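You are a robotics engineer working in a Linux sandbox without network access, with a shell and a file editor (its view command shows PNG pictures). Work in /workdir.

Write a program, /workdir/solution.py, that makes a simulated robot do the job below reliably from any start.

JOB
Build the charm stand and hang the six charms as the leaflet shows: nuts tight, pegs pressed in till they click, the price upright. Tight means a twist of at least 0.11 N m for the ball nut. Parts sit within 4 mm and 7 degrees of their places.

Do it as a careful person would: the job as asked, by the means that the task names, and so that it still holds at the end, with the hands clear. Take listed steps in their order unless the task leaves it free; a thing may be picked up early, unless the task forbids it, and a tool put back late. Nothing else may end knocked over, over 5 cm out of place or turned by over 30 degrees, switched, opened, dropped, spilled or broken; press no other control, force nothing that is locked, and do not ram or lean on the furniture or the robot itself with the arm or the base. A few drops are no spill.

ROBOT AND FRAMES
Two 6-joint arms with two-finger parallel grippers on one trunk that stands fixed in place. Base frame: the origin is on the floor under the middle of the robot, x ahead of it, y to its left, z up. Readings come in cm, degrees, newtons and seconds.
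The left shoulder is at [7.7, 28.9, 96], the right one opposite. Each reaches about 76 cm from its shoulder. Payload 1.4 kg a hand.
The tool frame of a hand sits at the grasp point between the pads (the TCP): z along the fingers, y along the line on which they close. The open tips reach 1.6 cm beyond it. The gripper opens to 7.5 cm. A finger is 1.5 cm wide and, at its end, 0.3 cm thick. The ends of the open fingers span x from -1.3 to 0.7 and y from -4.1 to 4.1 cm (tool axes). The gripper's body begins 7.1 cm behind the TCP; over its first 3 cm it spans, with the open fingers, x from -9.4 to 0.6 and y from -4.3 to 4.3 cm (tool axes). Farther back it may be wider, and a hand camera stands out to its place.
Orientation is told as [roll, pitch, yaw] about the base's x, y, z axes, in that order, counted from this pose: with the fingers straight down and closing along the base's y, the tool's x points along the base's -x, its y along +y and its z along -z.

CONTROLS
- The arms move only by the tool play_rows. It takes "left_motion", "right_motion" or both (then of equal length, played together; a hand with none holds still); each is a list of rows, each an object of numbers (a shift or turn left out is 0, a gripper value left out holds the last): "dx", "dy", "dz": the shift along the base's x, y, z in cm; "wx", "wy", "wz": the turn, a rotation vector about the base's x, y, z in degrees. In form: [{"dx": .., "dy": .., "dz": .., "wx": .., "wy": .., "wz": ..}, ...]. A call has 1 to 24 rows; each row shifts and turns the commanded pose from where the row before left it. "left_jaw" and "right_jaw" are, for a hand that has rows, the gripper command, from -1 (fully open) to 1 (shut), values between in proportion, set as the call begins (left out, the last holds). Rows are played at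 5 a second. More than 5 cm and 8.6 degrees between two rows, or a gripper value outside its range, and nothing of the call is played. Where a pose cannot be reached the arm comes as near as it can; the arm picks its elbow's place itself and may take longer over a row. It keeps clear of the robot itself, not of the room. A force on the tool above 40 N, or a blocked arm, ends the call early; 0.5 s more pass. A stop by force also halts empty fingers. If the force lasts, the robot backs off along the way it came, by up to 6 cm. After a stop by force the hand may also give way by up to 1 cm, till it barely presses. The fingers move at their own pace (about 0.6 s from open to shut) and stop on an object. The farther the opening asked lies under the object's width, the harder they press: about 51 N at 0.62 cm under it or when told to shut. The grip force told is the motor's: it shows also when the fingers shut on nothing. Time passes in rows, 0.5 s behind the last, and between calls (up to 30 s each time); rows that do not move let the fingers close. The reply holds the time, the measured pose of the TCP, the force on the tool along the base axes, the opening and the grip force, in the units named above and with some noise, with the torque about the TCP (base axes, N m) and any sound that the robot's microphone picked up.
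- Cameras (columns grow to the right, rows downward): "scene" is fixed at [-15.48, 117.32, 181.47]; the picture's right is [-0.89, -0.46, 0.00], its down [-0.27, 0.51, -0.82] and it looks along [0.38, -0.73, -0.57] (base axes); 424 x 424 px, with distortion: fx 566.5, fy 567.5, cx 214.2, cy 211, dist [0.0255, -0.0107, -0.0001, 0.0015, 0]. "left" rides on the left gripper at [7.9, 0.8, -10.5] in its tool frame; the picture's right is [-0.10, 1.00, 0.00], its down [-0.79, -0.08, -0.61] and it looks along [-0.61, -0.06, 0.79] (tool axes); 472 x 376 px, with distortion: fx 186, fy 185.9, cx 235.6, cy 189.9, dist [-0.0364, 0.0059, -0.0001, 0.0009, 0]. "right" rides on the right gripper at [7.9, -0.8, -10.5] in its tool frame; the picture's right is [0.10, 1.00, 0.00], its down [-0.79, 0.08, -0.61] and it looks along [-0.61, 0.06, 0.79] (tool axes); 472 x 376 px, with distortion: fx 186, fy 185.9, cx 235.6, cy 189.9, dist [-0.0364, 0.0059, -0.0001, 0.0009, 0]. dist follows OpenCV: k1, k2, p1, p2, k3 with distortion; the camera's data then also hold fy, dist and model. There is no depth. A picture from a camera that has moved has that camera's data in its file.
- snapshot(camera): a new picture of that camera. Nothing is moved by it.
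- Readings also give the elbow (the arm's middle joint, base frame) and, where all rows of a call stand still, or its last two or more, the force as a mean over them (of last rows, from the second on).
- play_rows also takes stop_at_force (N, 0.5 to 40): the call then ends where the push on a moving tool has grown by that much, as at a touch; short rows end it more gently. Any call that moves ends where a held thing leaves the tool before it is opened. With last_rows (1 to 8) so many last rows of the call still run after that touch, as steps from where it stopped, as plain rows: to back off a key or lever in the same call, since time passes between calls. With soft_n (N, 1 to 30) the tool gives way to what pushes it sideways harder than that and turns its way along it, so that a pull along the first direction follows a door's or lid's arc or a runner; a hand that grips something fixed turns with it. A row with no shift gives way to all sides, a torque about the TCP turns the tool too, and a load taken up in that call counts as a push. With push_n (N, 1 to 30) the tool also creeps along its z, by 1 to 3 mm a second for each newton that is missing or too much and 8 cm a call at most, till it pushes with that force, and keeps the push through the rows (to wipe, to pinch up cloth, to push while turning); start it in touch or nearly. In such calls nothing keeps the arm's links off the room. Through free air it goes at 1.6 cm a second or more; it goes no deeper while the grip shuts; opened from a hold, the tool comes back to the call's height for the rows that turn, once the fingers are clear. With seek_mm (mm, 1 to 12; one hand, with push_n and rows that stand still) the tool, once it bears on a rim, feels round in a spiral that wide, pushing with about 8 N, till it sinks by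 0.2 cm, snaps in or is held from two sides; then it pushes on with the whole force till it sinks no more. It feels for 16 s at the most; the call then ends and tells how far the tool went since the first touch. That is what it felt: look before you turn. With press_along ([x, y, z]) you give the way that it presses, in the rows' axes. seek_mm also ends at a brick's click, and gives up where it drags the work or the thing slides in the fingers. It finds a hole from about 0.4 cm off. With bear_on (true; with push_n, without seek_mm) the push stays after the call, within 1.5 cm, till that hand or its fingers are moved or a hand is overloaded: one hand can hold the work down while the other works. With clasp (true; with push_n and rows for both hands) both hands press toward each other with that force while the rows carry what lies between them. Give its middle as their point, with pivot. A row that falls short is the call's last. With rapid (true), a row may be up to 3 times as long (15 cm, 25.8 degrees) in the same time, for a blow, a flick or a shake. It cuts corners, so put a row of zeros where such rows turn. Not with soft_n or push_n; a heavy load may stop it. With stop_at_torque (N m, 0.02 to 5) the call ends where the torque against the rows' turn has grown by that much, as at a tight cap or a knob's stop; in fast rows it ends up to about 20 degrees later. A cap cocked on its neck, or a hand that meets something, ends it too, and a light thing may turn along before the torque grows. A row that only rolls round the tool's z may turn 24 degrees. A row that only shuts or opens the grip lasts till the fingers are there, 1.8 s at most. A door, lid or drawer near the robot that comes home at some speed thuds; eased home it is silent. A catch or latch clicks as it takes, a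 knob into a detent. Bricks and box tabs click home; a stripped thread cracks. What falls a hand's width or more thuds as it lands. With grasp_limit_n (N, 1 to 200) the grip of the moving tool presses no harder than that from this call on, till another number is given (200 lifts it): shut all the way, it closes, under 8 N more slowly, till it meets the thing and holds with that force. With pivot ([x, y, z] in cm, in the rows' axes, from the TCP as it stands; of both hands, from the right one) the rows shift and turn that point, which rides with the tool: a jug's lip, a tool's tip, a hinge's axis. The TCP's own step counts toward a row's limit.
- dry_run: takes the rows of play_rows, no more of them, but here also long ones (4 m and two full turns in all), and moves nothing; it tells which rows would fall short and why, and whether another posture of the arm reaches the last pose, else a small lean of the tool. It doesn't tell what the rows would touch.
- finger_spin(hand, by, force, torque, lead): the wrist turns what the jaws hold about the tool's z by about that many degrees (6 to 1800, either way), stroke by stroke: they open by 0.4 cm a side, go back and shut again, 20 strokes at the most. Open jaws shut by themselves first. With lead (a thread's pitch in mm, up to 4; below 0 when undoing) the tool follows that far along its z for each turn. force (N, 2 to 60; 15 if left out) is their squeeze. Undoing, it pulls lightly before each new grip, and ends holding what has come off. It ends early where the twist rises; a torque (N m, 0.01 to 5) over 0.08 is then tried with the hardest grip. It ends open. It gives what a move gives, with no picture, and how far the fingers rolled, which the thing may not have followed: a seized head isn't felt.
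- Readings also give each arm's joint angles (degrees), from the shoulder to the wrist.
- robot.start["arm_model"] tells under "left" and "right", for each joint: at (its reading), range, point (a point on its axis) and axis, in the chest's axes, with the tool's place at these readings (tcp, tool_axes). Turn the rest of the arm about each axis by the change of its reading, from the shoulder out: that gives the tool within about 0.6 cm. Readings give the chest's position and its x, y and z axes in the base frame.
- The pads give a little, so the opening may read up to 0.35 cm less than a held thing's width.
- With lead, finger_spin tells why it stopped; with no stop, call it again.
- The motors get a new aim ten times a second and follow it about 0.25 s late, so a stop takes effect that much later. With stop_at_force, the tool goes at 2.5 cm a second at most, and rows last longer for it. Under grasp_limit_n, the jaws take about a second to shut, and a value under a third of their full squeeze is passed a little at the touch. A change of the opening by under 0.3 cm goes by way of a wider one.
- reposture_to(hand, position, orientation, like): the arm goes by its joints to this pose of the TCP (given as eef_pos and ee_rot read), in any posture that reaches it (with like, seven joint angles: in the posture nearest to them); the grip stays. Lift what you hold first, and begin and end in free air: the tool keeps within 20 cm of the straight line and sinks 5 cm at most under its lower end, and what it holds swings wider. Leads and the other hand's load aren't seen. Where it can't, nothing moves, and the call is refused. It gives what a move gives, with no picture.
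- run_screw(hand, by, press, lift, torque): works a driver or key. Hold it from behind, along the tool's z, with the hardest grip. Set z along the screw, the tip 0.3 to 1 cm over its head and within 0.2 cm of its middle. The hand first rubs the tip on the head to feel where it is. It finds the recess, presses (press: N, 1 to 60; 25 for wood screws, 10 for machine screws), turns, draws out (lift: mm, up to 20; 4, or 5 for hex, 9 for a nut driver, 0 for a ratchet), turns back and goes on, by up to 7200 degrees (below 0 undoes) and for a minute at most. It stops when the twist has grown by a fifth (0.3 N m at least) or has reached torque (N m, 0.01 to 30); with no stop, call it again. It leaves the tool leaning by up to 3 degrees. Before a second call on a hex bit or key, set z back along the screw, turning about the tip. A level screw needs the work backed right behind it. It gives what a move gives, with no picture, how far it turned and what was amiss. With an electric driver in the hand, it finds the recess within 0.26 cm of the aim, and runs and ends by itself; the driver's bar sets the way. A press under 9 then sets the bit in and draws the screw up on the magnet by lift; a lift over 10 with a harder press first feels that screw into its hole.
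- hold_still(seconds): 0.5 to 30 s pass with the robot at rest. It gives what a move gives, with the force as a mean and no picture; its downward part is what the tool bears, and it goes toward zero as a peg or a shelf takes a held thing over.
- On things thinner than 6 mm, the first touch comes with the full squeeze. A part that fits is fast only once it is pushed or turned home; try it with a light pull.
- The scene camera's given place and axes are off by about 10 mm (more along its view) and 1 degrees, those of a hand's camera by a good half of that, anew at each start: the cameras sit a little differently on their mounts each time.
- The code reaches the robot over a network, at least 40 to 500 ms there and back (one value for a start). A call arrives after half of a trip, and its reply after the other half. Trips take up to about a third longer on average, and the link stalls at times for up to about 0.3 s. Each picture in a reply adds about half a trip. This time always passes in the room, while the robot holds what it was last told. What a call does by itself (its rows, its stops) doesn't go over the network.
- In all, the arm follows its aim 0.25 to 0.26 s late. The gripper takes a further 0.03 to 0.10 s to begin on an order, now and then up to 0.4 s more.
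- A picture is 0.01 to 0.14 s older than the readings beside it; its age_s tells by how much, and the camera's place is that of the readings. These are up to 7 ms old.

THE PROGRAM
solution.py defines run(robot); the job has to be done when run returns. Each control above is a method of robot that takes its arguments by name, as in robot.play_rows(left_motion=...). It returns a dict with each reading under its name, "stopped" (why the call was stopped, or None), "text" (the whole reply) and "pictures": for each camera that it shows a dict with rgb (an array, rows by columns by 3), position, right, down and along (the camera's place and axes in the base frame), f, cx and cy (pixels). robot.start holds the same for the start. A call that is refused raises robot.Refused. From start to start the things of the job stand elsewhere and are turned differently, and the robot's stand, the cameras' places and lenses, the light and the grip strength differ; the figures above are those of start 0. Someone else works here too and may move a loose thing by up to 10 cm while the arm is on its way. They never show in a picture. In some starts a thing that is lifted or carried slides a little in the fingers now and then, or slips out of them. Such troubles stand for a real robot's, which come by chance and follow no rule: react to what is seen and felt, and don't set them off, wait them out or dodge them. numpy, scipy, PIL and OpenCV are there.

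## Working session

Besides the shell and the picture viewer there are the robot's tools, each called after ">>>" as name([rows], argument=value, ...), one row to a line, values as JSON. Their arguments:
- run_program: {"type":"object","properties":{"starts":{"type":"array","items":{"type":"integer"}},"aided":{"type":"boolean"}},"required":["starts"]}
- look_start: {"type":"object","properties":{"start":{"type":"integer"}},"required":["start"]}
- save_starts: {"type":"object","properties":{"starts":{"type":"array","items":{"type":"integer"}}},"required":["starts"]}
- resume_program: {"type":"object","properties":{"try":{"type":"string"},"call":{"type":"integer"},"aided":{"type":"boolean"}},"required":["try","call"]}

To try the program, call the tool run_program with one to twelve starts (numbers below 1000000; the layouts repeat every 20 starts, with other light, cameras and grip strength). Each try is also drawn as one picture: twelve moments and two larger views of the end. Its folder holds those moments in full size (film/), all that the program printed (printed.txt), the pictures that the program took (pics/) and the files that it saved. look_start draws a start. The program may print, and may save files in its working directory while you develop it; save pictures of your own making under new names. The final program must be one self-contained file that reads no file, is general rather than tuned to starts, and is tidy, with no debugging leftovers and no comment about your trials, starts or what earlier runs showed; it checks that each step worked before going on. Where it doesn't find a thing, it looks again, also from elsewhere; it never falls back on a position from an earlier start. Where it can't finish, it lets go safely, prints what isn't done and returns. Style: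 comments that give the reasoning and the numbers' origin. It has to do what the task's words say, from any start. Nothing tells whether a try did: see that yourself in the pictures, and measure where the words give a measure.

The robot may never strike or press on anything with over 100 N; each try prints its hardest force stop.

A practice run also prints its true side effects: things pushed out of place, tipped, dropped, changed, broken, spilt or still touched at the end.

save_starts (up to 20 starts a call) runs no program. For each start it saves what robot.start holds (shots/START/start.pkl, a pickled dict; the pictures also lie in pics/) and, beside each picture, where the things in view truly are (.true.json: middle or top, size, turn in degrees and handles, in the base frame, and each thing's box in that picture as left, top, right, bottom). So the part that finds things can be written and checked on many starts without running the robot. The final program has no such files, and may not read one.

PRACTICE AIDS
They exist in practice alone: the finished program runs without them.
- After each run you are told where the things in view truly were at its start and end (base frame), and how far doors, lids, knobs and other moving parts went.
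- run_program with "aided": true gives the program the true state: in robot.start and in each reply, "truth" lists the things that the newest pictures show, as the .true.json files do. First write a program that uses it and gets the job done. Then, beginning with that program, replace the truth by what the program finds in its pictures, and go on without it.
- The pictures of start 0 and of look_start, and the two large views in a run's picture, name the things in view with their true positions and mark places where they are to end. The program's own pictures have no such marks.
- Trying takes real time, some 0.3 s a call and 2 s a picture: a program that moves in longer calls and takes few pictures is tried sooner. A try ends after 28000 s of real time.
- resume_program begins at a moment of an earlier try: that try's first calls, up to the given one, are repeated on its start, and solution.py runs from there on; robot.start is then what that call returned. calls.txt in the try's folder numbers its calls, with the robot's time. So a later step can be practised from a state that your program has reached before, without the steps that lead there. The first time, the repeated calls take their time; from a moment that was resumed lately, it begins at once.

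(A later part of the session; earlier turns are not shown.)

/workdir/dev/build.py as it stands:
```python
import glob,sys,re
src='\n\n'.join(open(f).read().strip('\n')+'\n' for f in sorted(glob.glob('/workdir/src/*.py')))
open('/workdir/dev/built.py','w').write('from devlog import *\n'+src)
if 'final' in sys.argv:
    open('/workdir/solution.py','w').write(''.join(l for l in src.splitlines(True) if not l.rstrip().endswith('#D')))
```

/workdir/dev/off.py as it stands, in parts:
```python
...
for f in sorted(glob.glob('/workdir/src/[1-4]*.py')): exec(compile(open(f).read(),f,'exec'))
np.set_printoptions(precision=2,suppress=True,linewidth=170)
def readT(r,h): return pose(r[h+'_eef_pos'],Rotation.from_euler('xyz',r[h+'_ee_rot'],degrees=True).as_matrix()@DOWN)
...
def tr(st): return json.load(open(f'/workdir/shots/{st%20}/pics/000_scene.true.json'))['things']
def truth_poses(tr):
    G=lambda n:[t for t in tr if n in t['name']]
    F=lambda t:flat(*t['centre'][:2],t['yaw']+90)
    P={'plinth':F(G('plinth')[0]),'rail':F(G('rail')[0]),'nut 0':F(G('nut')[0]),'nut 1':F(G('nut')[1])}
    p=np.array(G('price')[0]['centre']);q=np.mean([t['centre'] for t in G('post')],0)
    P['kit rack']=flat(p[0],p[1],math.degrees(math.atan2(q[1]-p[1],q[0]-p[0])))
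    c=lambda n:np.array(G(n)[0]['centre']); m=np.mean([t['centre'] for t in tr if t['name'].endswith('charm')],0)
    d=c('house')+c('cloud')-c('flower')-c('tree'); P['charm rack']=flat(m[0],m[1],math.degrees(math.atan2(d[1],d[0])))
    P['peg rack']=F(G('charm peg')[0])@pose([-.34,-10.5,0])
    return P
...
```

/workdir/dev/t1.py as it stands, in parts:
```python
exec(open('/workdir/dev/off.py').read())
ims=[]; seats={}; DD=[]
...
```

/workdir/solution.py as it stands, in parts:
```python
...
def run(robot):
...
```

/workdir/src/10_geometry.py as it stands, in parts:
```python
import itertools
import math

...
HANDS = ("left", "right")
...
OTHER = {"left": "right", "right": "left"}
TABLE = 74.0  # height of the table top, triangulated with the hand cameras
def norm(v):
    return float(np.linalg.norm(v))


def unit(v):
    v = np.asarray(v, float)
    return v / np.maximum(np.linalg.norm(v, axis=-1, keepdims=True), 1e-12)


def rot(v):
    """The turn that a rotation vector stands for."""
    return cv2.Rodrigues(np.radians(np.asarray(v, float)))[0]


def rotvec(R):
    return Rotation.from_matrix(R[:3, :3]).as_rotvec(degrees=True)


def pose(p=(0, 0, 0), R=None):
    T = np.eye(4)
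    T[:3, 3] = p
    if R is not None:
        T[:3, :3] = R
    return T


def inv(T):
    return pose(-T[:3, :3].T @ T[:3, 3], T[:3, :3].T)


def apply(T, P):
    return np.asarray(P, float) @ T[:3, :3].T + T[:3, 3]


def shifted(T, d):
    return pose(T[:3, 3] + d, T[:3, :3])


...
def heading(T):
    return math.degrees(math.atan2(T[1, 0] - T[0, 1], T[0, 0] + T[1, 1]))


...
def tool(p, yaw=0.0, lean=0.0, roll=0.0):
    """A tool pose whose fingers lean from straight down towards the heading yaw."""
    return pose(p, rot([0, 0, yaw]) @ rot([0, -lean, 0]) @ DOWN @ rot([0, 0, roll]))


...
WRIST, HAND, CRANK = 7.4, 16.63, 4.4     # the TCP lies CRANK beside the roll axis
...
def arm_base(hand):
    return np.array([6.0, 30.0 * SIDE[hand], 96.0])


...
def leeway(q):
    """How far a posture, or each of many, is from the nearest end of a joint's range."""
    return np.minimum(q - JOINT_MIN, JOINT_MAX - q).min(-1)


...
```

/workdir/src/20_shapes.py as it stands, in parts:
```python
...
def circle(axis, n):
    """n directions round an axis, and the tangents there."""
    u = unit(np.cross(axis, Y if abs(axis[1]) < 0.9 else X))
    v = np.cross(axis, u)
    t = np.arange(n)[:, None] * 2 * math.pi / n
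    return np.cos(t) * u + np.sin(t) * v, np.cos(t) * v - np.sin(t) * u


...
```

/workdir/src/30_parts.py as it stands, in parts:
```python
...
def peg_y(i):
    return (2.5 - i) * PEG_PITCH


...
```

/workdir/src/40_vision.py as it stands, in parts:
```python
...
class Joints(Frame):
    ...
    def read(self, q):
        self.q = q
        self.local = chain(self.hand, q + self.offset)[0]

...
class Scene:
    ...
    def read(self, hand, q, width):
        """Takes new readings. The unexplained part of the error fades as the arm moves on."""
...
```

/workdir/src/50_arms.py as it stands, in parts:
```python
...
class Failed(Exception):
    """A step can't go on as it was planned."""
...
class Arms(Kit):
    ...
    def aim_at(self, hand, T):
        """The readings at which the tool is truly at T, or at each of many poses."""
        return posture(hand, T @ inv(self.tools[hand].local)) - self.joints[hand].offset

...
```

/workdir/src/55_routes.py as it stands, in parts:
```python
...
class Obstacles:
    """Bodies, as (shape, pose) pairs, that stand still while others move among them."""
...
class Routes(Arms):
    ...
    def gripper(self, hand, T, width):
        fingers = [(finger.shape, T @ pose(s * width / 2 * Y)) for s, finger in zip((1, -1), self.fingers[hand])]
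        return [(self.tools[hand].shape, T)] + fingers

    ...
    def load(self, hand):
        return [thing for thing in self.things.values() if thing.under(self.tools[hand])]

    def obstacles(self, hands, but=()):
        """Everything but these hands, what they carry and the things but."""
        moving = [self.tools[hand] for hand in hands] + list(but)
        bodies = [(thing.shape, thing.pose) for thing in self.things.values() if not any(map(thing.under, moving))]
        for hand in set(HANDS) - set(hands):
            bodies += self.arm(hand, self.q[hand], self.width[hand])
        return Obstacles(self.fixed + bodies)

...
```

```bash
cd /workdir; cat > src/60_grips.py <<'E'
# ---------------------------------------------------------------- choosing grips
# The stand is near the end of the arms' reach, so a grip that lifts a part often can't fit
# it. All grips are tried at both ends, and where none does for both, the part changes hands.

Grip = namedtuple("Grip", "pose width cost")               # the tool's pose in the part's frame
Hold = namedtuple("Hold", "cost hand grip turn approach")  # a grip on the part, turned in itself
GAP = 2.0    # the fingers come and go this much wider than the part
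APPROACH = 4.0


def grips_at(point, axis, width, cost=0.0, depths=(0.0,)):
    """All grips that close along an axis, with the point that far beyond the middle of the pads."""
    for y, z, depth in itertools.product((axis, -axis), circle(axis, 36)[0], depths):
        R = np.column_stack([np.cross(y, z), y, z])
        yield Grip(pose(point - R @ [-0.35 + 0.25 * depth, 0, depth], R), width, cost + 0.5 * depth)


def spins(axis, count):
    return np.array([pose(R=rot(axis * 360 * i / count)) for i in range(count)])


def kind_of(name):
    return "charm" if name in CHARMS else name.split()[0]


# Where each kind of part may be held: point, closing axis, width, cost and depths.
GRIP_PLACES = {
    "post": [((0, 0, z), Y, 1.8, cost) for z, cost in ((7.5, 0), (11, 0.5), (4.5, 0.3))],
    "rail": [((0, y, 1.6), X, 1.8, abs(y) / 8, (0.6,)) for y in (0, 3.5, -3.5)]
    + [((0, y, 1.2), Z, RAIL_HEIGHT, abs(y) / 4) for y in (0, 2, -2)],
    "nut": [((0, 0, 1.25), Y, 2.6, 0, (0.9,))],
    "price": [((0, 0, 3.6), Y, 6.0, 0.5, (0.3,)), ((0, 0, 3.8), X, 0.5, 0, (0.6,))]
    + [((0, y, 3.4), X, 0.5, 0.5, (0.6,)) for y in (2, -2)],
    "header": [((0, y, 3.3), X, 1.0, abs(y) / 5, (0.4,)) for y in (0, 4.6, -4.6)]
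    + [((0, y, HEADER_HEIGHT / 2), Z, HEADER_HEIGHT, abs(y) / 5, (0.6,)) for y in (0, 2, -2)],
    "peg": [((-1.3, 0, 0), Y, 0.88, 0, (0.9,)), ((-4.3, 0, 0), Y, 1.4, 1, (0.9,))],
    "charm": [((0, 0, 0), Y, 2 * RING, 0, (0.6,)), ((0, 0, -3.5), X, 0.8, 1, (0.6,))],
}
# The turns that leave a part looking the same.
SYMMETRY = {"post": spins(Z, 4), "rail": spins(Z, 1), "nut": spins(Z, 24), "price": spins(Z, 1),
            "header": spins(Z, 1), "peg": spins(X, 24), "charm": spins(Z, 2)}


class Grips(Routes):
    """Finds the grips that reach, and the chain of them from where a part is to where it goes."""

    def __init__(self, robot):
        super().__init__(robot)
        self.known_grips = {}

    def grips(self, name):
        """The grips in which nothing but the pads touches the part."""
        shape = self[name].shape
        if shape not in self.known_grips:
            part = Obstacles([(shape, np.eye(4))])
            self.known_grips[shape] = [
                grip for place in GRIP_PLACES[kind_of(name)] for grip in grips_at(*place)
                if part.room(self.gripper("left", grip.pose, grip.width + 0.5)) > 0.12
                and part.room(self.gripper("left", grip.pose, 0)[:1]) > 0.7]
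        return self.known_grips[shape]

    def holds(self, name, place, out, grips=None, hands=HANDS, dislike=None):
        """The ways to hold a part at a place and all along the shift out, the cheapest first."""
        grips = grips or self.grips(name)
        turns = SYMMETRY[kind_of(name)]
        others = self.obstacles(HANDS, [self[name]])
        part = Obstacles([(self[name].shape, place)])
        poses = (place @ turns)[None] @ np.array([grip.pose for grip in grips])[:, None]
        corners = np.vstack([apply(T, shape.corners) for shape, T in self.gripper("left", np.eye(4), 3)])
        above = (poses[..., 2, :3] @ corners.T).min(-1) + poses[..., 2, 3] > TABLE
        found = []
        for hand in hands:
            spare = np.minimum(leeway(self.aim_at(hand, poses)), leeway(self.aim_at(hand, pose(out) @ poses)))
            costs = np.maximum(1 - spare / 25, 0) ** 2 * 3 + (dislike(hand, poses) if dislike else 0)
            costs[(spare < 5) | ~above] = np.inf
            for grip, row, cost in zip(grips, poses, costs):
                for i in np.argsort(cost)[:min(np.isfinite(cost).sum(), 4)]:
                    room, approach = self.way_in(hand, row[i], grip.width, out, others, part)
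                    if room > 0.2:
                        found.append(Hold(cost[i] + grip.cost + 4 * (1 - room) ** 2, hand, grip, turns[i], approach))
                        break
        return sorted(found, key=lambda hold: hold.cost)

    def way_in(self, hand, T, width, out, others, part):
        """The room that the open hand has at T, and the best shift by which to come and go."""
        opening = min(width + GAP, OPEN)
        room = others.room(self.arm(hand, self.aim_at(hand, T), opening))
        if room > 0.2:
            room = min(room, others.room(self.gripper(hand, shifted(T, out), width)))
        if room > 0.2:
            for approach in (-T[:3, 2], unit(unit(out) - T[:3, 2]), unit(out)):
                approach = APPROACH * unit(approach - (approach @ T[:3, 1]) * T[:3, 1])
                steps = [self.gripper(hand, shifted(T, share * approach), opening) for share in (0.4, 1)]
                if norm(approach) > 1 and leeway(self.aim_at(hand, shifted(T, approach))) > 3 and all(
                        others.room(step) > room - 0.1 and part.room(step) > 0.4 for step in steps):
                    return room, approach
        return 0, None

    def meeting(self, name, giver, given, taken):
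        """Where in the air the other hand can take the part over with the grip taken, or None."""
        taker = OTHER[giver]

        def there_and_back(hand, grip):
            return [self.gripper(hand, grip.pose @ pose(-back * Z), min(grip.width + GAP, OPEN)) for back in (0, 1.5, APPROACH)]

        for hand, still, other in ((giver, given, taken), (taker, taken, given)):
            holding = Obstacles(self.gripper(hand, still.pose, still.width))
            part = Obstacles([(self[name].shape, np.eye(4))])
            if any(holding.room(step) < 0.6 or part.room(step) < 0.4 for step in there_and_back(OTHER[hand], other)):
                return None
        places = np.tile(np.eye(4), (2500, 1, 1))
        places[:, :3, :3] = Rotation.random(len(places), random_state=self.random).as_matrix()
        places[:, :3, 3] = self.random.uniform([34, -12, 86], [52, 12, 108], (len(places), 3))
        places = places @ pose(-given.pose[:3, 3])
        postures = [self.aim_at(hand, places @ grip.pose @ pose(-back * Z))
                    for back in (0, APPROACH) for hand, grip in ((giver, given), (taker, taken))]
        spare = np.min([leeway(q) for q in postures], 0)
        others = self.obstacles(HANDS, [self[name]])
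        for i in np.argsort(-spare)[:min((spare > 8).sum(), 12)]:
            arms = self.arm(giver, postures[0][i], given.width), self.arm(taker, postures[1][i], OPEN)
            if others.room([*arms[0], *arms[1], (self[name].shape, places[i])], 3) > 2.5 and all(
                    Obstacles(a[:2]).room(b, 3) > 2.5 for a, b in (arms, arms[::-1])):
                return places[i]
        return None

    def passes(self, name, starts, ends, most=400):
        """The cheapest start, and a grip and place at which the other hand takes over for one of the ends."""
        pairs = sorted(((a, b) for a in starts for b in ends if a.hand != b.hand), key=lambda p: p[0].cost + p[1].cost)
        turns = SYMMETRY[kind_of(name)]
        for start, end in pairs[:most]:
            for turn in turns[::math.ceil(len(turns) / 4)]:
                taken = end.grip._replace(pose=turn @ end.grip.pose)
                place = self.meeting(name, start.hand, start.grip, taken)
                if place is not None:
                    return start, taken, place
        return None

    def chain_of(self, name, starts, ends):
        """The hold to begin with, and the first handover after it, if one is needed."""
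        direct = [(a.cost + b.cost, a) for a in starts for b in ends if a.hand == b.hand and a.grip is b.grip]
        if direct:
            return min(direct, key=lambda pair: pair[0])[1], None, None
        found = self.passes(name, starts, ends)
        if found:
            return found
        # There and back again, by way of any grip from which an end can be taken.
        for i in self.random.permutation(len(self.grips(name)))[:120]:
            for hand in {OTHER[end.hand] for end in ends[:6]}:
                middle = [Hold(0, hand, self.grips(name)[i], None, None)]
                found = self.passes(name, starts, middle, 4)
                if found and self.passes(name, middle, ends, 4):
                    return found
        raise Failed("no way to hold it")
E
sed -i 's/^import math$/import math\nfrom collections import namedtuple/' src/10_geometry.py
cat > dev/fake.py <<'E'
"""An offline stand-in with true poses, for the planner."""
import sys; sys.path.insert(0,'/workdir/dev')
import subprocess; subprocess.run([sys.executable,'/workdir/dev/build.py'])
from built import *
import pickle,json,time
exec(open('/workdir/dev/off.py').read().split("np.set_printoptions(precision=2,suppress=True,linewidth=170)")[1])
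class FakeRobot:
    class Refused(Exception): pass
    def __init__(s,st): s.start=pickle.load(open(f'/workdir/shots/{st}/start.pkl','rb'))
    def reposture_to(s,**k): raise s.Refused()
def world(cls,st):
    K=cls(FakeRobot(st)); t=tr(st); TP=truth_poses(t)
    for n,T in TP.items():
        K.put(n,None,T,np.zeros(6))
        for part,p in RACKS.get(n,{}).items(): K.put(part,K[n],pose(p),np.zeros(6))
    for n in CHARMS:
        c=[x for x in t if x['name']==n+' charm'][0]['centre']; p=apply(inv(K['charm rack'].pose),c); K.put(n,K['charm rack'],pose([p[0],p[1],RING_HEIGHT[n]]),np.zeros(6))
    return K
def describe(T):
    z=T[:3,2]; yaw=math.degrees(math.atan2(z[1],z[0])); lean=math.degrees(math.acos(-z[2])); r=rotvec(inv(tool([0,0,0],yaw,lean))@T)[2]
    return f'y{yaw:.0f} l{lean:.0f} r{r:.0f}'
E
cat > dev/t2.py <<'E'
from fake import *
for st in map(int,sys.argv[1:]):
    K=world(Grips,st); P=K['plinth']; print('start',st,P.pose[:2,3],round(heading(P.pose)))
    if st==5: P.local=P.local@pose(R=rot([0,0,180]))
    if abs(heading(P.pose))>90: print('flip')
    ps=sorted(['post 0','post 1'],key=lambda n:-K[n].pose[1,3])
    jobs=[('post 0','plinth',(POST_X,POST_Y,1.8),3.5*Z),('post 1','plinth',(POST_X,-POST_Y,1.8),3.5*Z),('rail','plinth',(POST_X,0,14.3),4.5*Z),
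      ('nut 0','rail',(0,POST_Y,2.4),2.5*Z),('nut 1','rail',(0,-POST_Y,2.4),2.5*Z),('price','plinth',(SLOT_X,0,.7),3*Z)]
    jobs+=[(f'peg {i}','rail',(-.9,peg_y(i),PEG_Z),-3*X) for i in range(6)]
    jobs+=[(n,'rail',(-2.7,peg_y(i),PEG_Z-.3),-5*X) for i,n in enumerate(CHARMS)]+[('header','rail',(0,0,2.4),3*Z)]
    for n,par,p,out in jobs:
        t=time.time(); goal=K[par].pose@pose(p); out=K[par].pose[:3,:3]@out
        A=K.holds(n,K[n].pose,3.5*Z); B=K.holds(n,goal,out)
        s=f'{n:10s} picks L{sum(h.hand=="left" for h in A):3d} R{sum(h.hand=="right" for h in A):3d} places L{sum(h.hand=="left" for h in B):3d} R{sum(h.hand=="right" for h in B):3d} {time.time()-t:.1f}s '
        try:
            a,taken,place=K.chain_of(n,A,B); s+=f'{a.hand} c{a.cost:.1f} w{a.grip.width} {describe(K[n].pose@a.turn@a.grip.pose)}'
            if taken is None: b=[b for b in B if b.hand==a.hand and b.grip is a.grip][0]; s+=f' -> c{b.cost:.1f} {describe(goal@b.turn@b.grip.pose)}'
            else: s+=f' HAND w{taken.width} {describe(goal@taken.pose)} '+('DOUBLE' if not any(b.hand!=a.hand for b in B) else '')
        except Failed as e: s+='FAILED'
        print(s,f'{time.time()-t:.1f}s')
        K.put(n,K[par],pose(p),np.zeros(6))
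E
cd dev; python3 t2.py 0 3
```

```text
start 0 [65.1 -6.6] 1
post 0     picks L 14 R  0 places L 20 R 10 0.2s left c0.0 w1.8 y1 l60 r0 -> c0.0 y1 l60 r0 0.2s
post 1     picks L 14 R  0 places L  0 R 20 0.1s FAILED 0.5s
rail       picks L 17 R  6 places L 26 R 36 0.4s left c1.7 w1.8 y-91 l0 r0 HAND w2.4 y-9 l90 r-90  0.5s
nut 0      picks L 12 R  0 places L 10 R 10 0.2s FAILED 1.2s
nut 1      picks L  9 R  0 places L  0 R 10 0.1s FAILED 0.3s
price      picks L 58 R  3 places L  0 R  2 0.3s right c2.5 w6.0 y1 l60 r0 HAND w0.5 y91 l150 r-180 DOUBLE 0.4s
peg 0      picks L  8 R  8 places L 44 R 34 0.4s left c3.6 w1.4 y-7 l20 r-0 -> c1.4 y-68 l76 r-85 0.4s
peg 1      picks L  8 R  8 places L 38 R 32 0.4s right c3.7 w1.4 y-7 l30 r0 -> c1.4 y52 l52 r63 0.4s
peg 2      picks L  8 R 10 places L 28 R 34 0.4s right c3.7 w1.4 y-7 l30 r0 -> c1.4 y52 l52 r63 0.4s
peg 3      picks L  8 R 10 places L 23 R 34 0.4s right c3.2 w1.4 y-7 l20 r-0 -> c1.9 y64 l48 r71 0.4s
peg 4      picks L  6 R 12 places L 22 R 36 0.3s right c3.7 w1.4 y-7 l30 r0 -> c1.4 y25 l33 r28 0.3s
peg 5      picks L  2 R 12 places L 20 R 34 0.2s right c3.6 w1.4 y-7 l20 r-0 -> c1.5 y68 l62 r79 0.2s
star       picks L  0 R 10 places L 10 R 10 0.1s right c0.3 w2.8 y-5 l60 r0 -> c1.4 y1 l60 r0 0.1s
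flower     picks L  0 R 14 places L 10 R 10 0.1s right c0.3 w2.8 y-5 l60 r0 -> c1.7 y1 l60 r0 0.1s
cloud      picks L  0 R  4 places L 10 R 10 0.1s right c0.3 w2.8 y-5 l50 r0 -> c1.7 y1 l50 r0 0.1s
butterfly  picks L  0 R 10 places L  8 R 12 0.1s right c0.3 w2.8 y-5 l60 r-0 -> c1.7 y1 l60 r0 0.1s
tree       picks L  0 R 14 places L  2 R 12 0.2s right c0.3 w2.8 y-5 l50 r0 -> c1.7 y1 l50 r0 0.2s
house      picks L  0 R  4 places L  0 R 12 0.1s right c0.3 w2.8 y-5 l50 r0 -> c1.7 y1 l50 r0 0.1s
header     picks L 25 R  0 places L  0 R  0 0.3s FAILED 0.3s
start 3 [63.4  1.4] 9
post 0     picks L 14 R  0 places L 18 R  8 0.2s left c0.0 w1.8 y7 l60 r0 -> c0.0 y9 l60 r0 0.2s
post 1     picks L 14 R  0 places L  0 R 20 0.1s FAILED 0.5s
rail       picks L  3 R 23 places L 32 R 36 0.5s right c1.7 w1.8 y-90 l0 r-180 HAND w2.4 y-1 l90 r90  0.6s
nut 0      picks L 10 R  0 places L 10 R 10 0.2s FAILED 1.3s
nut 1      picks L 12 R  0 places L  6 R 10 0.2s FAILED 1.2s
price      picks L 63 R  0 places L  2 R  2 0.4s left c0.8 w6.0 y7 l40 r-0 -> c0.9 y9 l40 r0 0.4s
peg 0      picks L 10 R  8 places L 42 R 32 0.5s left c3.6 w1.4 y2 l20 r-0 -> c1.4 y-60 l76 r-85 0.5s
peg 1      picks L 10 R  8 places L 44 R 32 0.6s left c3.2 w1.4 y2 l20 r-0 -> c1.6 y-45 l36 r-59 0.6s
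peg 2      picks L 10 R 10 places L 32 R 32 0.5s right c3.7 w1.4 y2 l30 r0 -> c1.4 y60 l52 r63 0.5s
peg 3      picks L  8 R 10 places L 32 R 32 0.4s right c3.7 w1.4 y2 l30 r0 -> c1.5 y60 l52 r63 0.4s
peg 4      picks L  6 R 12 places L 30 R 36 0.4s right c4.0 w1.4 y2 l50 r0 -> c1.4 y9 l50 r0 0.4s
peg 5      picks L  2 R 12 places L 22 R 38 0.4s right c3.8 w1.4 y2 l30 r0 -> c1.4 y60 l52 r63 0.4s
star       picks L  0 R 10 places L 12 R  8 0.1s FAILED 0.2s
flower     picks L  0 R 16 places L 12 R 10 0.2s right c0.3 w2.8 y23 l60 r-0 -> c1.7 y9 l60 r0 0.2s
cloud      picks L  0 R  4 places L 10 R 10 0.2s right c0.3 w2.8 y23 l50 r0 -> c2.0 y9 l50 r0 0.2s
butterfly  picks L  0 R 12 places L 10 R 10 0.2s right c0.3 w2.8 y23 l60 r-0 -> c1.7 y9 l60 r0 0.2s
tree       picks L  0 R 14 places L  8 R 12 0.2s right c0.3 w2.8 y23 l60 r-0 -> c1.7 y9 l60 r0 0.2s
house      picks L  0 R  6 places L  6 R 12 0.2s right c0.3 w2.8 y23 l50 r0 -> c1.7 y9 l50 r0 0.2s
header     picks L 11 R  0 places L  0 R  0 0.3s FAILED 0.3s
```

```bash
cd /workdir/dev; cat > t3.py <<'E'
from fake import *
for st in range(20):
    K=world(Grips,st); P=K['plinth'].pose; r=inv(P)@K['peg rack'].pose; 
    def minlean(h,p):
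        b=arm_base(h); az=math.degrees(math.atan2(p[1]-b[1],p[0]-b[0]))
        return next((l for l in range(0,91,2) if leeway(K.aim_at(h,tool(p,az,l)))>8),99)
    print(st,P[:2,3],round(heading(P)),'pegrack',r[:2,3],round(heading(r)),'lean stud',minlean('left',apply(P,[2.2,14.2,18])),minlean('right',apply(P,[2.2,-14.2,18])),'price',[minlean(h,apply(P,[-3.4,0,4.5])) for h in HANDS],'nuts',K['nut 0'].pose[:2,3],K['nut 1'].pose[:2,3],'rail',K['rail'].pose[:2,3],round(heading(K['rail'].pose)),'hdr',K['header'].pose[:2,3],round(heading(K['header'].pose)))
K=world(Grips,0); n='post 1'
G=K.grips(n); print(len(G))
A=K.holds(n,K[n].pose,3.5*Z); B=K.holds(n,K['plinth'].pose@pose([2.2,-14.2,1.8]),3.5*Z)
print([(round(a.grip.pose[2,3]),describe(K[n].pose@a.turn@a.grip.pose)) for a in A]);print([(round(a.grip.pose[2,3]),describe(a.turn@a.grip.pose)) for a in B])
E
python3 t3.py
```

```text
0 [65.1 -6.6] 1 pegrack [-17.12   0.02] -8 lean stud 48 42 price [46, 30] nuts [39.8 27.7] [54.6 29.6] rail [41.6  6.8] -1 hdr [57.6  19.69] 1
1 [54.8 -4. ] 0 pegrack [-15.92  -4.49] -1 lean stud 24 20 price [20, 10] nuts [42.4 10.9] [43.7  5.7] rail [30.9 -2.3] -7 hdr [45.5  21.55] 0
2 [59.2 -4.7] 0 pegrack [-11.41   1.02] -2 lean stud 34 28 price [30, 18] nuts [39.2 21.5] [39.4 12. ] rail [37.  -8.1] 1 hdr [57.5  23.95] 0
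3 [63.4  1.4] 9 pegrack [-16.69  -4.55] -7 lean stud 34 46 price [32, 34] nuts [47.9 16.5] [41.5 27.2] rail [ 40.7 -12.8] 0 hdr [58.54 28.97] 7
4 [ 44.5 -39. ] -52 pegrack [-18.12  -1.67] 13 lean stud 99 0 price [99, 0] nuts [51.6  2.4] [ 45.9 -21.4] rail [ 24.9 -23.3] -44 hdr [ 57.07 -15.22] -42
5 [ 56.9 -11.1] -172 pegrack [12.75 -5.85] 178 lean stud 78 30 price [48, 22] nuts [39.  23.3] [67.2 29.1] rail [ 36.2 -15.5] -3 hdr [53.06 14.97] 6
6 [56.2 -5.6] 2 pegrack [-17.86   0.09] -7 lean stud 28 22 price [26, 12] nuts [35.2 30.9] [46.   7.5] rail [ 29.  -12.1] -1 hdr [50.35 22.47] -21
7 [59.4 -3. ] -9 pegrack [-14.56  -5.95] 13 lean stud 38 24 price [28, 22] nuts [39.2 22.3] [36.6 31.7] rail [35.7 -9.3] 7 hdr [53.82 23.34] 8
8 [56.8 -0.8] -11 pegrack [-14.5   -0.36] 9 lean stud 32 20 price [20, 20] nuts [31.4 21.6] [36.7 18.1] rail [34.1 -2.6] 8 hdr [51.45 26.95] 11
9 [61.2  3.1] -1 pegrack [-13.31  -9.82] 19 lean stud 34 36 price [24, 32] nuts [51.1 17.3] [33.4 35.7] rail [36.8 -4.2] -1 hdr [51.3 30.2] 0
10 [ 60.3 -16.1] -9 pegrack [-15.5   -3.57] 11 lean stud 52 24 price [50, 12] nuts [58.3 20.2] [45.6 20.5] rail [33.4 -5.8] -4 hdr [54.28  9.83] 4
11 [62.8 -3.5] 5 pegrack [-12.65   8.49] -16 lean stud 38 40 price [36, 28] nuts [45.3 25.1] [36.7 14.9] rail [ 38.1 -12.5] 2 hdr [66.7  26.35] -1
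12 [62.1 -0.5] -3 pegrack [-12.13  -4.34] 3 lean stud 38 36 price [30, 30] nuts [41.8 26.5] [42.2 35.1] rail [41.4  6.5] 6 hdr [59.39 24.96] -2
13 [ 55.7 -10.5] -6 pegrack [-14.2   -0.66] 20 lean stud 36 16 price [32, 6] nuts [37.6  7.1] [34.4 23.1] rail [31.2 -0.7] -3 hdr [50.88 20.79] -4
14 [55.5 -4.7] 1 pegrack [-14.48  -7.09] 16 lean stud 26 22 price [24, 12] nuts [66.6 21.8] [29.5 24.9] rail [31.1 -0.7] -4 hdr [47.   22.85] -1
15 [ 66.  -15.3] 4 pegrack [-13.25  -3.13] -12 lean stud 56 44 price [64, 24] nuts [46.3 -1.2] [44.  17.6] rail [38.2 -6.2] 4 hdr [59.86 10.5 ] 6
16 [59.2 -0.3] 0 pegrack [-10.49  -0.87] -3 lean stud 32 30 price [24, 24] nuts [71.5 18.1] [51.9 36.4] rail [39.4 -2.1] -7 hdr [54.9  24.45] 0
17 [53.9 -9. ] 9 pegrack [-13.5   -0.52] -14 lean stud 22 20 price [28, 2] nuts [31.1  6.6] [31.3 16.3] rail [ 31.7 -13.2] -6 hdr [55.   20.15] 1
18 [ 65.3 -10.7] 0 pegrack [-12.52  -5.88] -7 lean stud 52 40 price [52, 26] nuts [40.3 14.6] [45.5 -0.9] rail [39.8 -9.1] 0 hdr [57.12 20.34] 8
19 [61.4  1.2] -2 pegrack [-18.27   2.46] 15 lean stud 36 36 price [28, 30] nuts [39.5 20.3] [37.7 31.6] rail [32.9 10.3] -3 hdr [55.17 27.79] 14
132
[(7, 'y1 l60 r0'), (7, 'y1 l60 r0'), (11, 'y1 l80 r-0'), (11, 'y1 l70 r0'), (11, 'y1 l60 r0'), (11, 'y1 l50 r0'), (11, 'y1 l50 r0'), (11, 'y1 l60 r0'), (11, 'y1 l70 r0'), (11, 'y1 l80 r0'), (11, 'y1 l40 r0'), (11, 'y1 l40 r0'), (11, 'y1 l90 r-0'), (11, 'y1 l90 r0')]
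[(7, 'y0 l80 r0'), (7, 'y0 l70 r0'), (7, 'y0 l60 r0'), (7, 'y-0 l60 r0'), (7, 'y-0 l70 r0'), (7, 'y-0 l80 r0'), (11, 'y0 l80 r0'), (11, 'y0 l70 r0'), (11, 'y0 l60 r0'), (11, 'y0 l50 r0'), (11, 'y-0 l50 r0'), (11, 'y-0 l60 r0'), (11, 'y-0 l70 r0'), (11, 'y-0 l80 r0'), (11, 'y0 l90 r0'), (11, 'y-0 l90 r0'), (11, 'y0 l40 r0'), (11, 'y-0 l40 r0'), (4, 'y0 l70 r0'), (4, 'y-0 l70 r0')]
```

```bash
cd /workdir/dev; cat > t3.py <<'E'
from fake import *
K=world(Grips,0); n='post 1'
A=K.holds(n,K[n].pose,3.5*Z); B=K.holds(n,K['plinth'].pose@pose([2.2,-14.2,1.8]),3.5*Z)
for a in (A[0],A[2],A[4]):
  for b in (B[0],B[6],B[-1]):
    for t in SYMMETRY['post']:
        g=t@b.grip.pose; o=[]
        for s,m in ((a.grip.pose,g),(g,a.grip.pose)):
            o.append(min(Obstacles(K.gripper('left',s,1.8)).room(K.gripper('left',m@pose(-k*Z),3.8),3) for k in (0,1.5,4)))
        places = np.tile(np.eye(4), (25000, 1, 1))
        places[:, :3, :3] = Rotation.random(len(places)).as_matrix()
        places[:, :3, 3] = K.random.uniform([34, -12, 86], [52, 12, 108], (len(places), 3))
        places = places @ pose(-a.grip.pose[:3, 3])
        sp=np.min([leeway(K.aim_at(h,places@G@pose(-k*Z))) for k in (0,4) for h,G in (('left',a.grip.pose),('right',g))],0)
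        print(round(a.grip.pose[2,3]),describe(a.grip.pose),'|',round(g[2,3]),describe(g),np.array(o),(sp>8).mean(),sp.max().round())
E
python3 t3.py
```

```text
7 y0 l60 r0 | 7 y0 l80 r0 [-2.11 -1.77] 0.02092 48.0
7 y0 l60 r0 | 7 y90 l80 r0 [-0.87 -0.55] 0.02632 48.0
7 y0 l60 r0 | 7 y180 l80 r0 [0.25 0.25] 0.00648 30.0
7 y0 l60 r0 | 7 y-90 l80 r0 [-0.87 -0.55] 8e-05 10.0
7 y0 l60 r0 | 11 y0 l80 r0 [-1.52 -2.17] 0.0212 49.0
7 y0 l60 r0 | 11 y90 l80 r0 [-1.19 -0.56] 0.02548 50.0
7 y0 l60 r0 | 11 y180 l80 r0 [-0.12  0.46] 0.006 30.0
7 y0 l60 r0 | 11 y-90 l80 r0 [-1.19 -0.56] 0.00012 15.0
7 y0 l60 r0 | 4 y180 l70 r-0 [ 0.51 -0.03] 0.00856 36.0
7 y0 l60 r0 | 4 y-90 l70 r-0 [-1.14 -0.53] 8e-05 9.0
7 y0 l60 r0 | 4 y-0 l70 r0 [-1.1  -1.42] 0.02252 49.0
7 y0 l60 r0 | 4 y90 l70 r-0 [-1.14 -0.53] 0.03032 55.0
11 y0 l80 r0 | 7 y0 l80 r0 [-2.43 -2.43] 0.02336 46.0
11 y0 l80 r0 | 7 y90 l80 r0 [-0.47 -0.61] 0.02612 54.0
11 y0 l80 r0 | 7 y180 l80 r0 [ 0.57 -0.06] 0.00228 21.0
11 y0 l80 r0 | 7 y-90 l80 r0 [-0.47 -0.61] 4e-05 8.0
11 y0 l80 r0 | 11 y0 l80 r0 [-1.2 -1.2] 0.02244 49.0
11 y0 l80 r0 | 11 y90 l80 r0 [-0.69 -0.69] 0.02476 51.0
11 y0 l80 r0 | 11 y180 l80 r0 [0.18 0.18] 0.00256 22.0
11 y0 l80 r0 | 11 y-90 l80 r0 [-0.69 -0.69] 4e-05 9.0
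11 y0 l80 r0 | 4 y180 l70 r-0 [ 0.75 -0.45] 0.0044 27.0
11 y0 l80 r0 | 4 y-90 l70 r-0 [-0.78 -0.73] 0.0 7.0
11 y0 l80 r0 | 4 y-0 l70 r0 [-2.66 -1.94] 0.02584 47.0
11 y0 l80 r0 | 4 y90 l70 r-0 [-0.78 -0.73] 0.02916 49.0
11 y0 l60 r0 | 7 y0 l80 r0 [-1.18 -0.81] 0.0198 47.0
11 y0 l60 r0 | 7 y90 l80 r0 [-0.93 -0.47] 0.02864 55.0
11 y0 l60 r0 | 7 y180 l80 r0 [0.65 0.05] 0.00692 29.0
11 y0 l60 r0 | 7 y-90 l80 r0 [-0.93 -0.47] 0.0002 12.0
11 y0 l60 r0 | 11 y0 l80 r0 [-2.11 -1.77] 0.02008 51.0
11 y0 l60 r0 | 11 y90 l80 r0 [-0.87 -0.55] 0.02768 53.0
11 y0 l60 r0 | 11 y180 l80 r0 [0.25 0.25] 0.0058 29.0
11 y0 l60 r0 | 11 y-90 l80 r0 [-0.87 -0.55] 8e-05 12.0
11 y0 l60 r0 | 4 y180 l70 r-0 [ 0.7  -0.25] 0.0098 32.0
11 y0 l60 r0 | 4 y-90 l70 r-0 [-0.43 -0.89] 0.0 7.0
11 y0 l60 r0 | 4 y-0 l70 r0 [-0.89 -1.04] 0.0254 46.0
11 y0 l60 r0 | 4 y90 l70 r-0 [-0.43 -0.89] 0.03164 51.0
```

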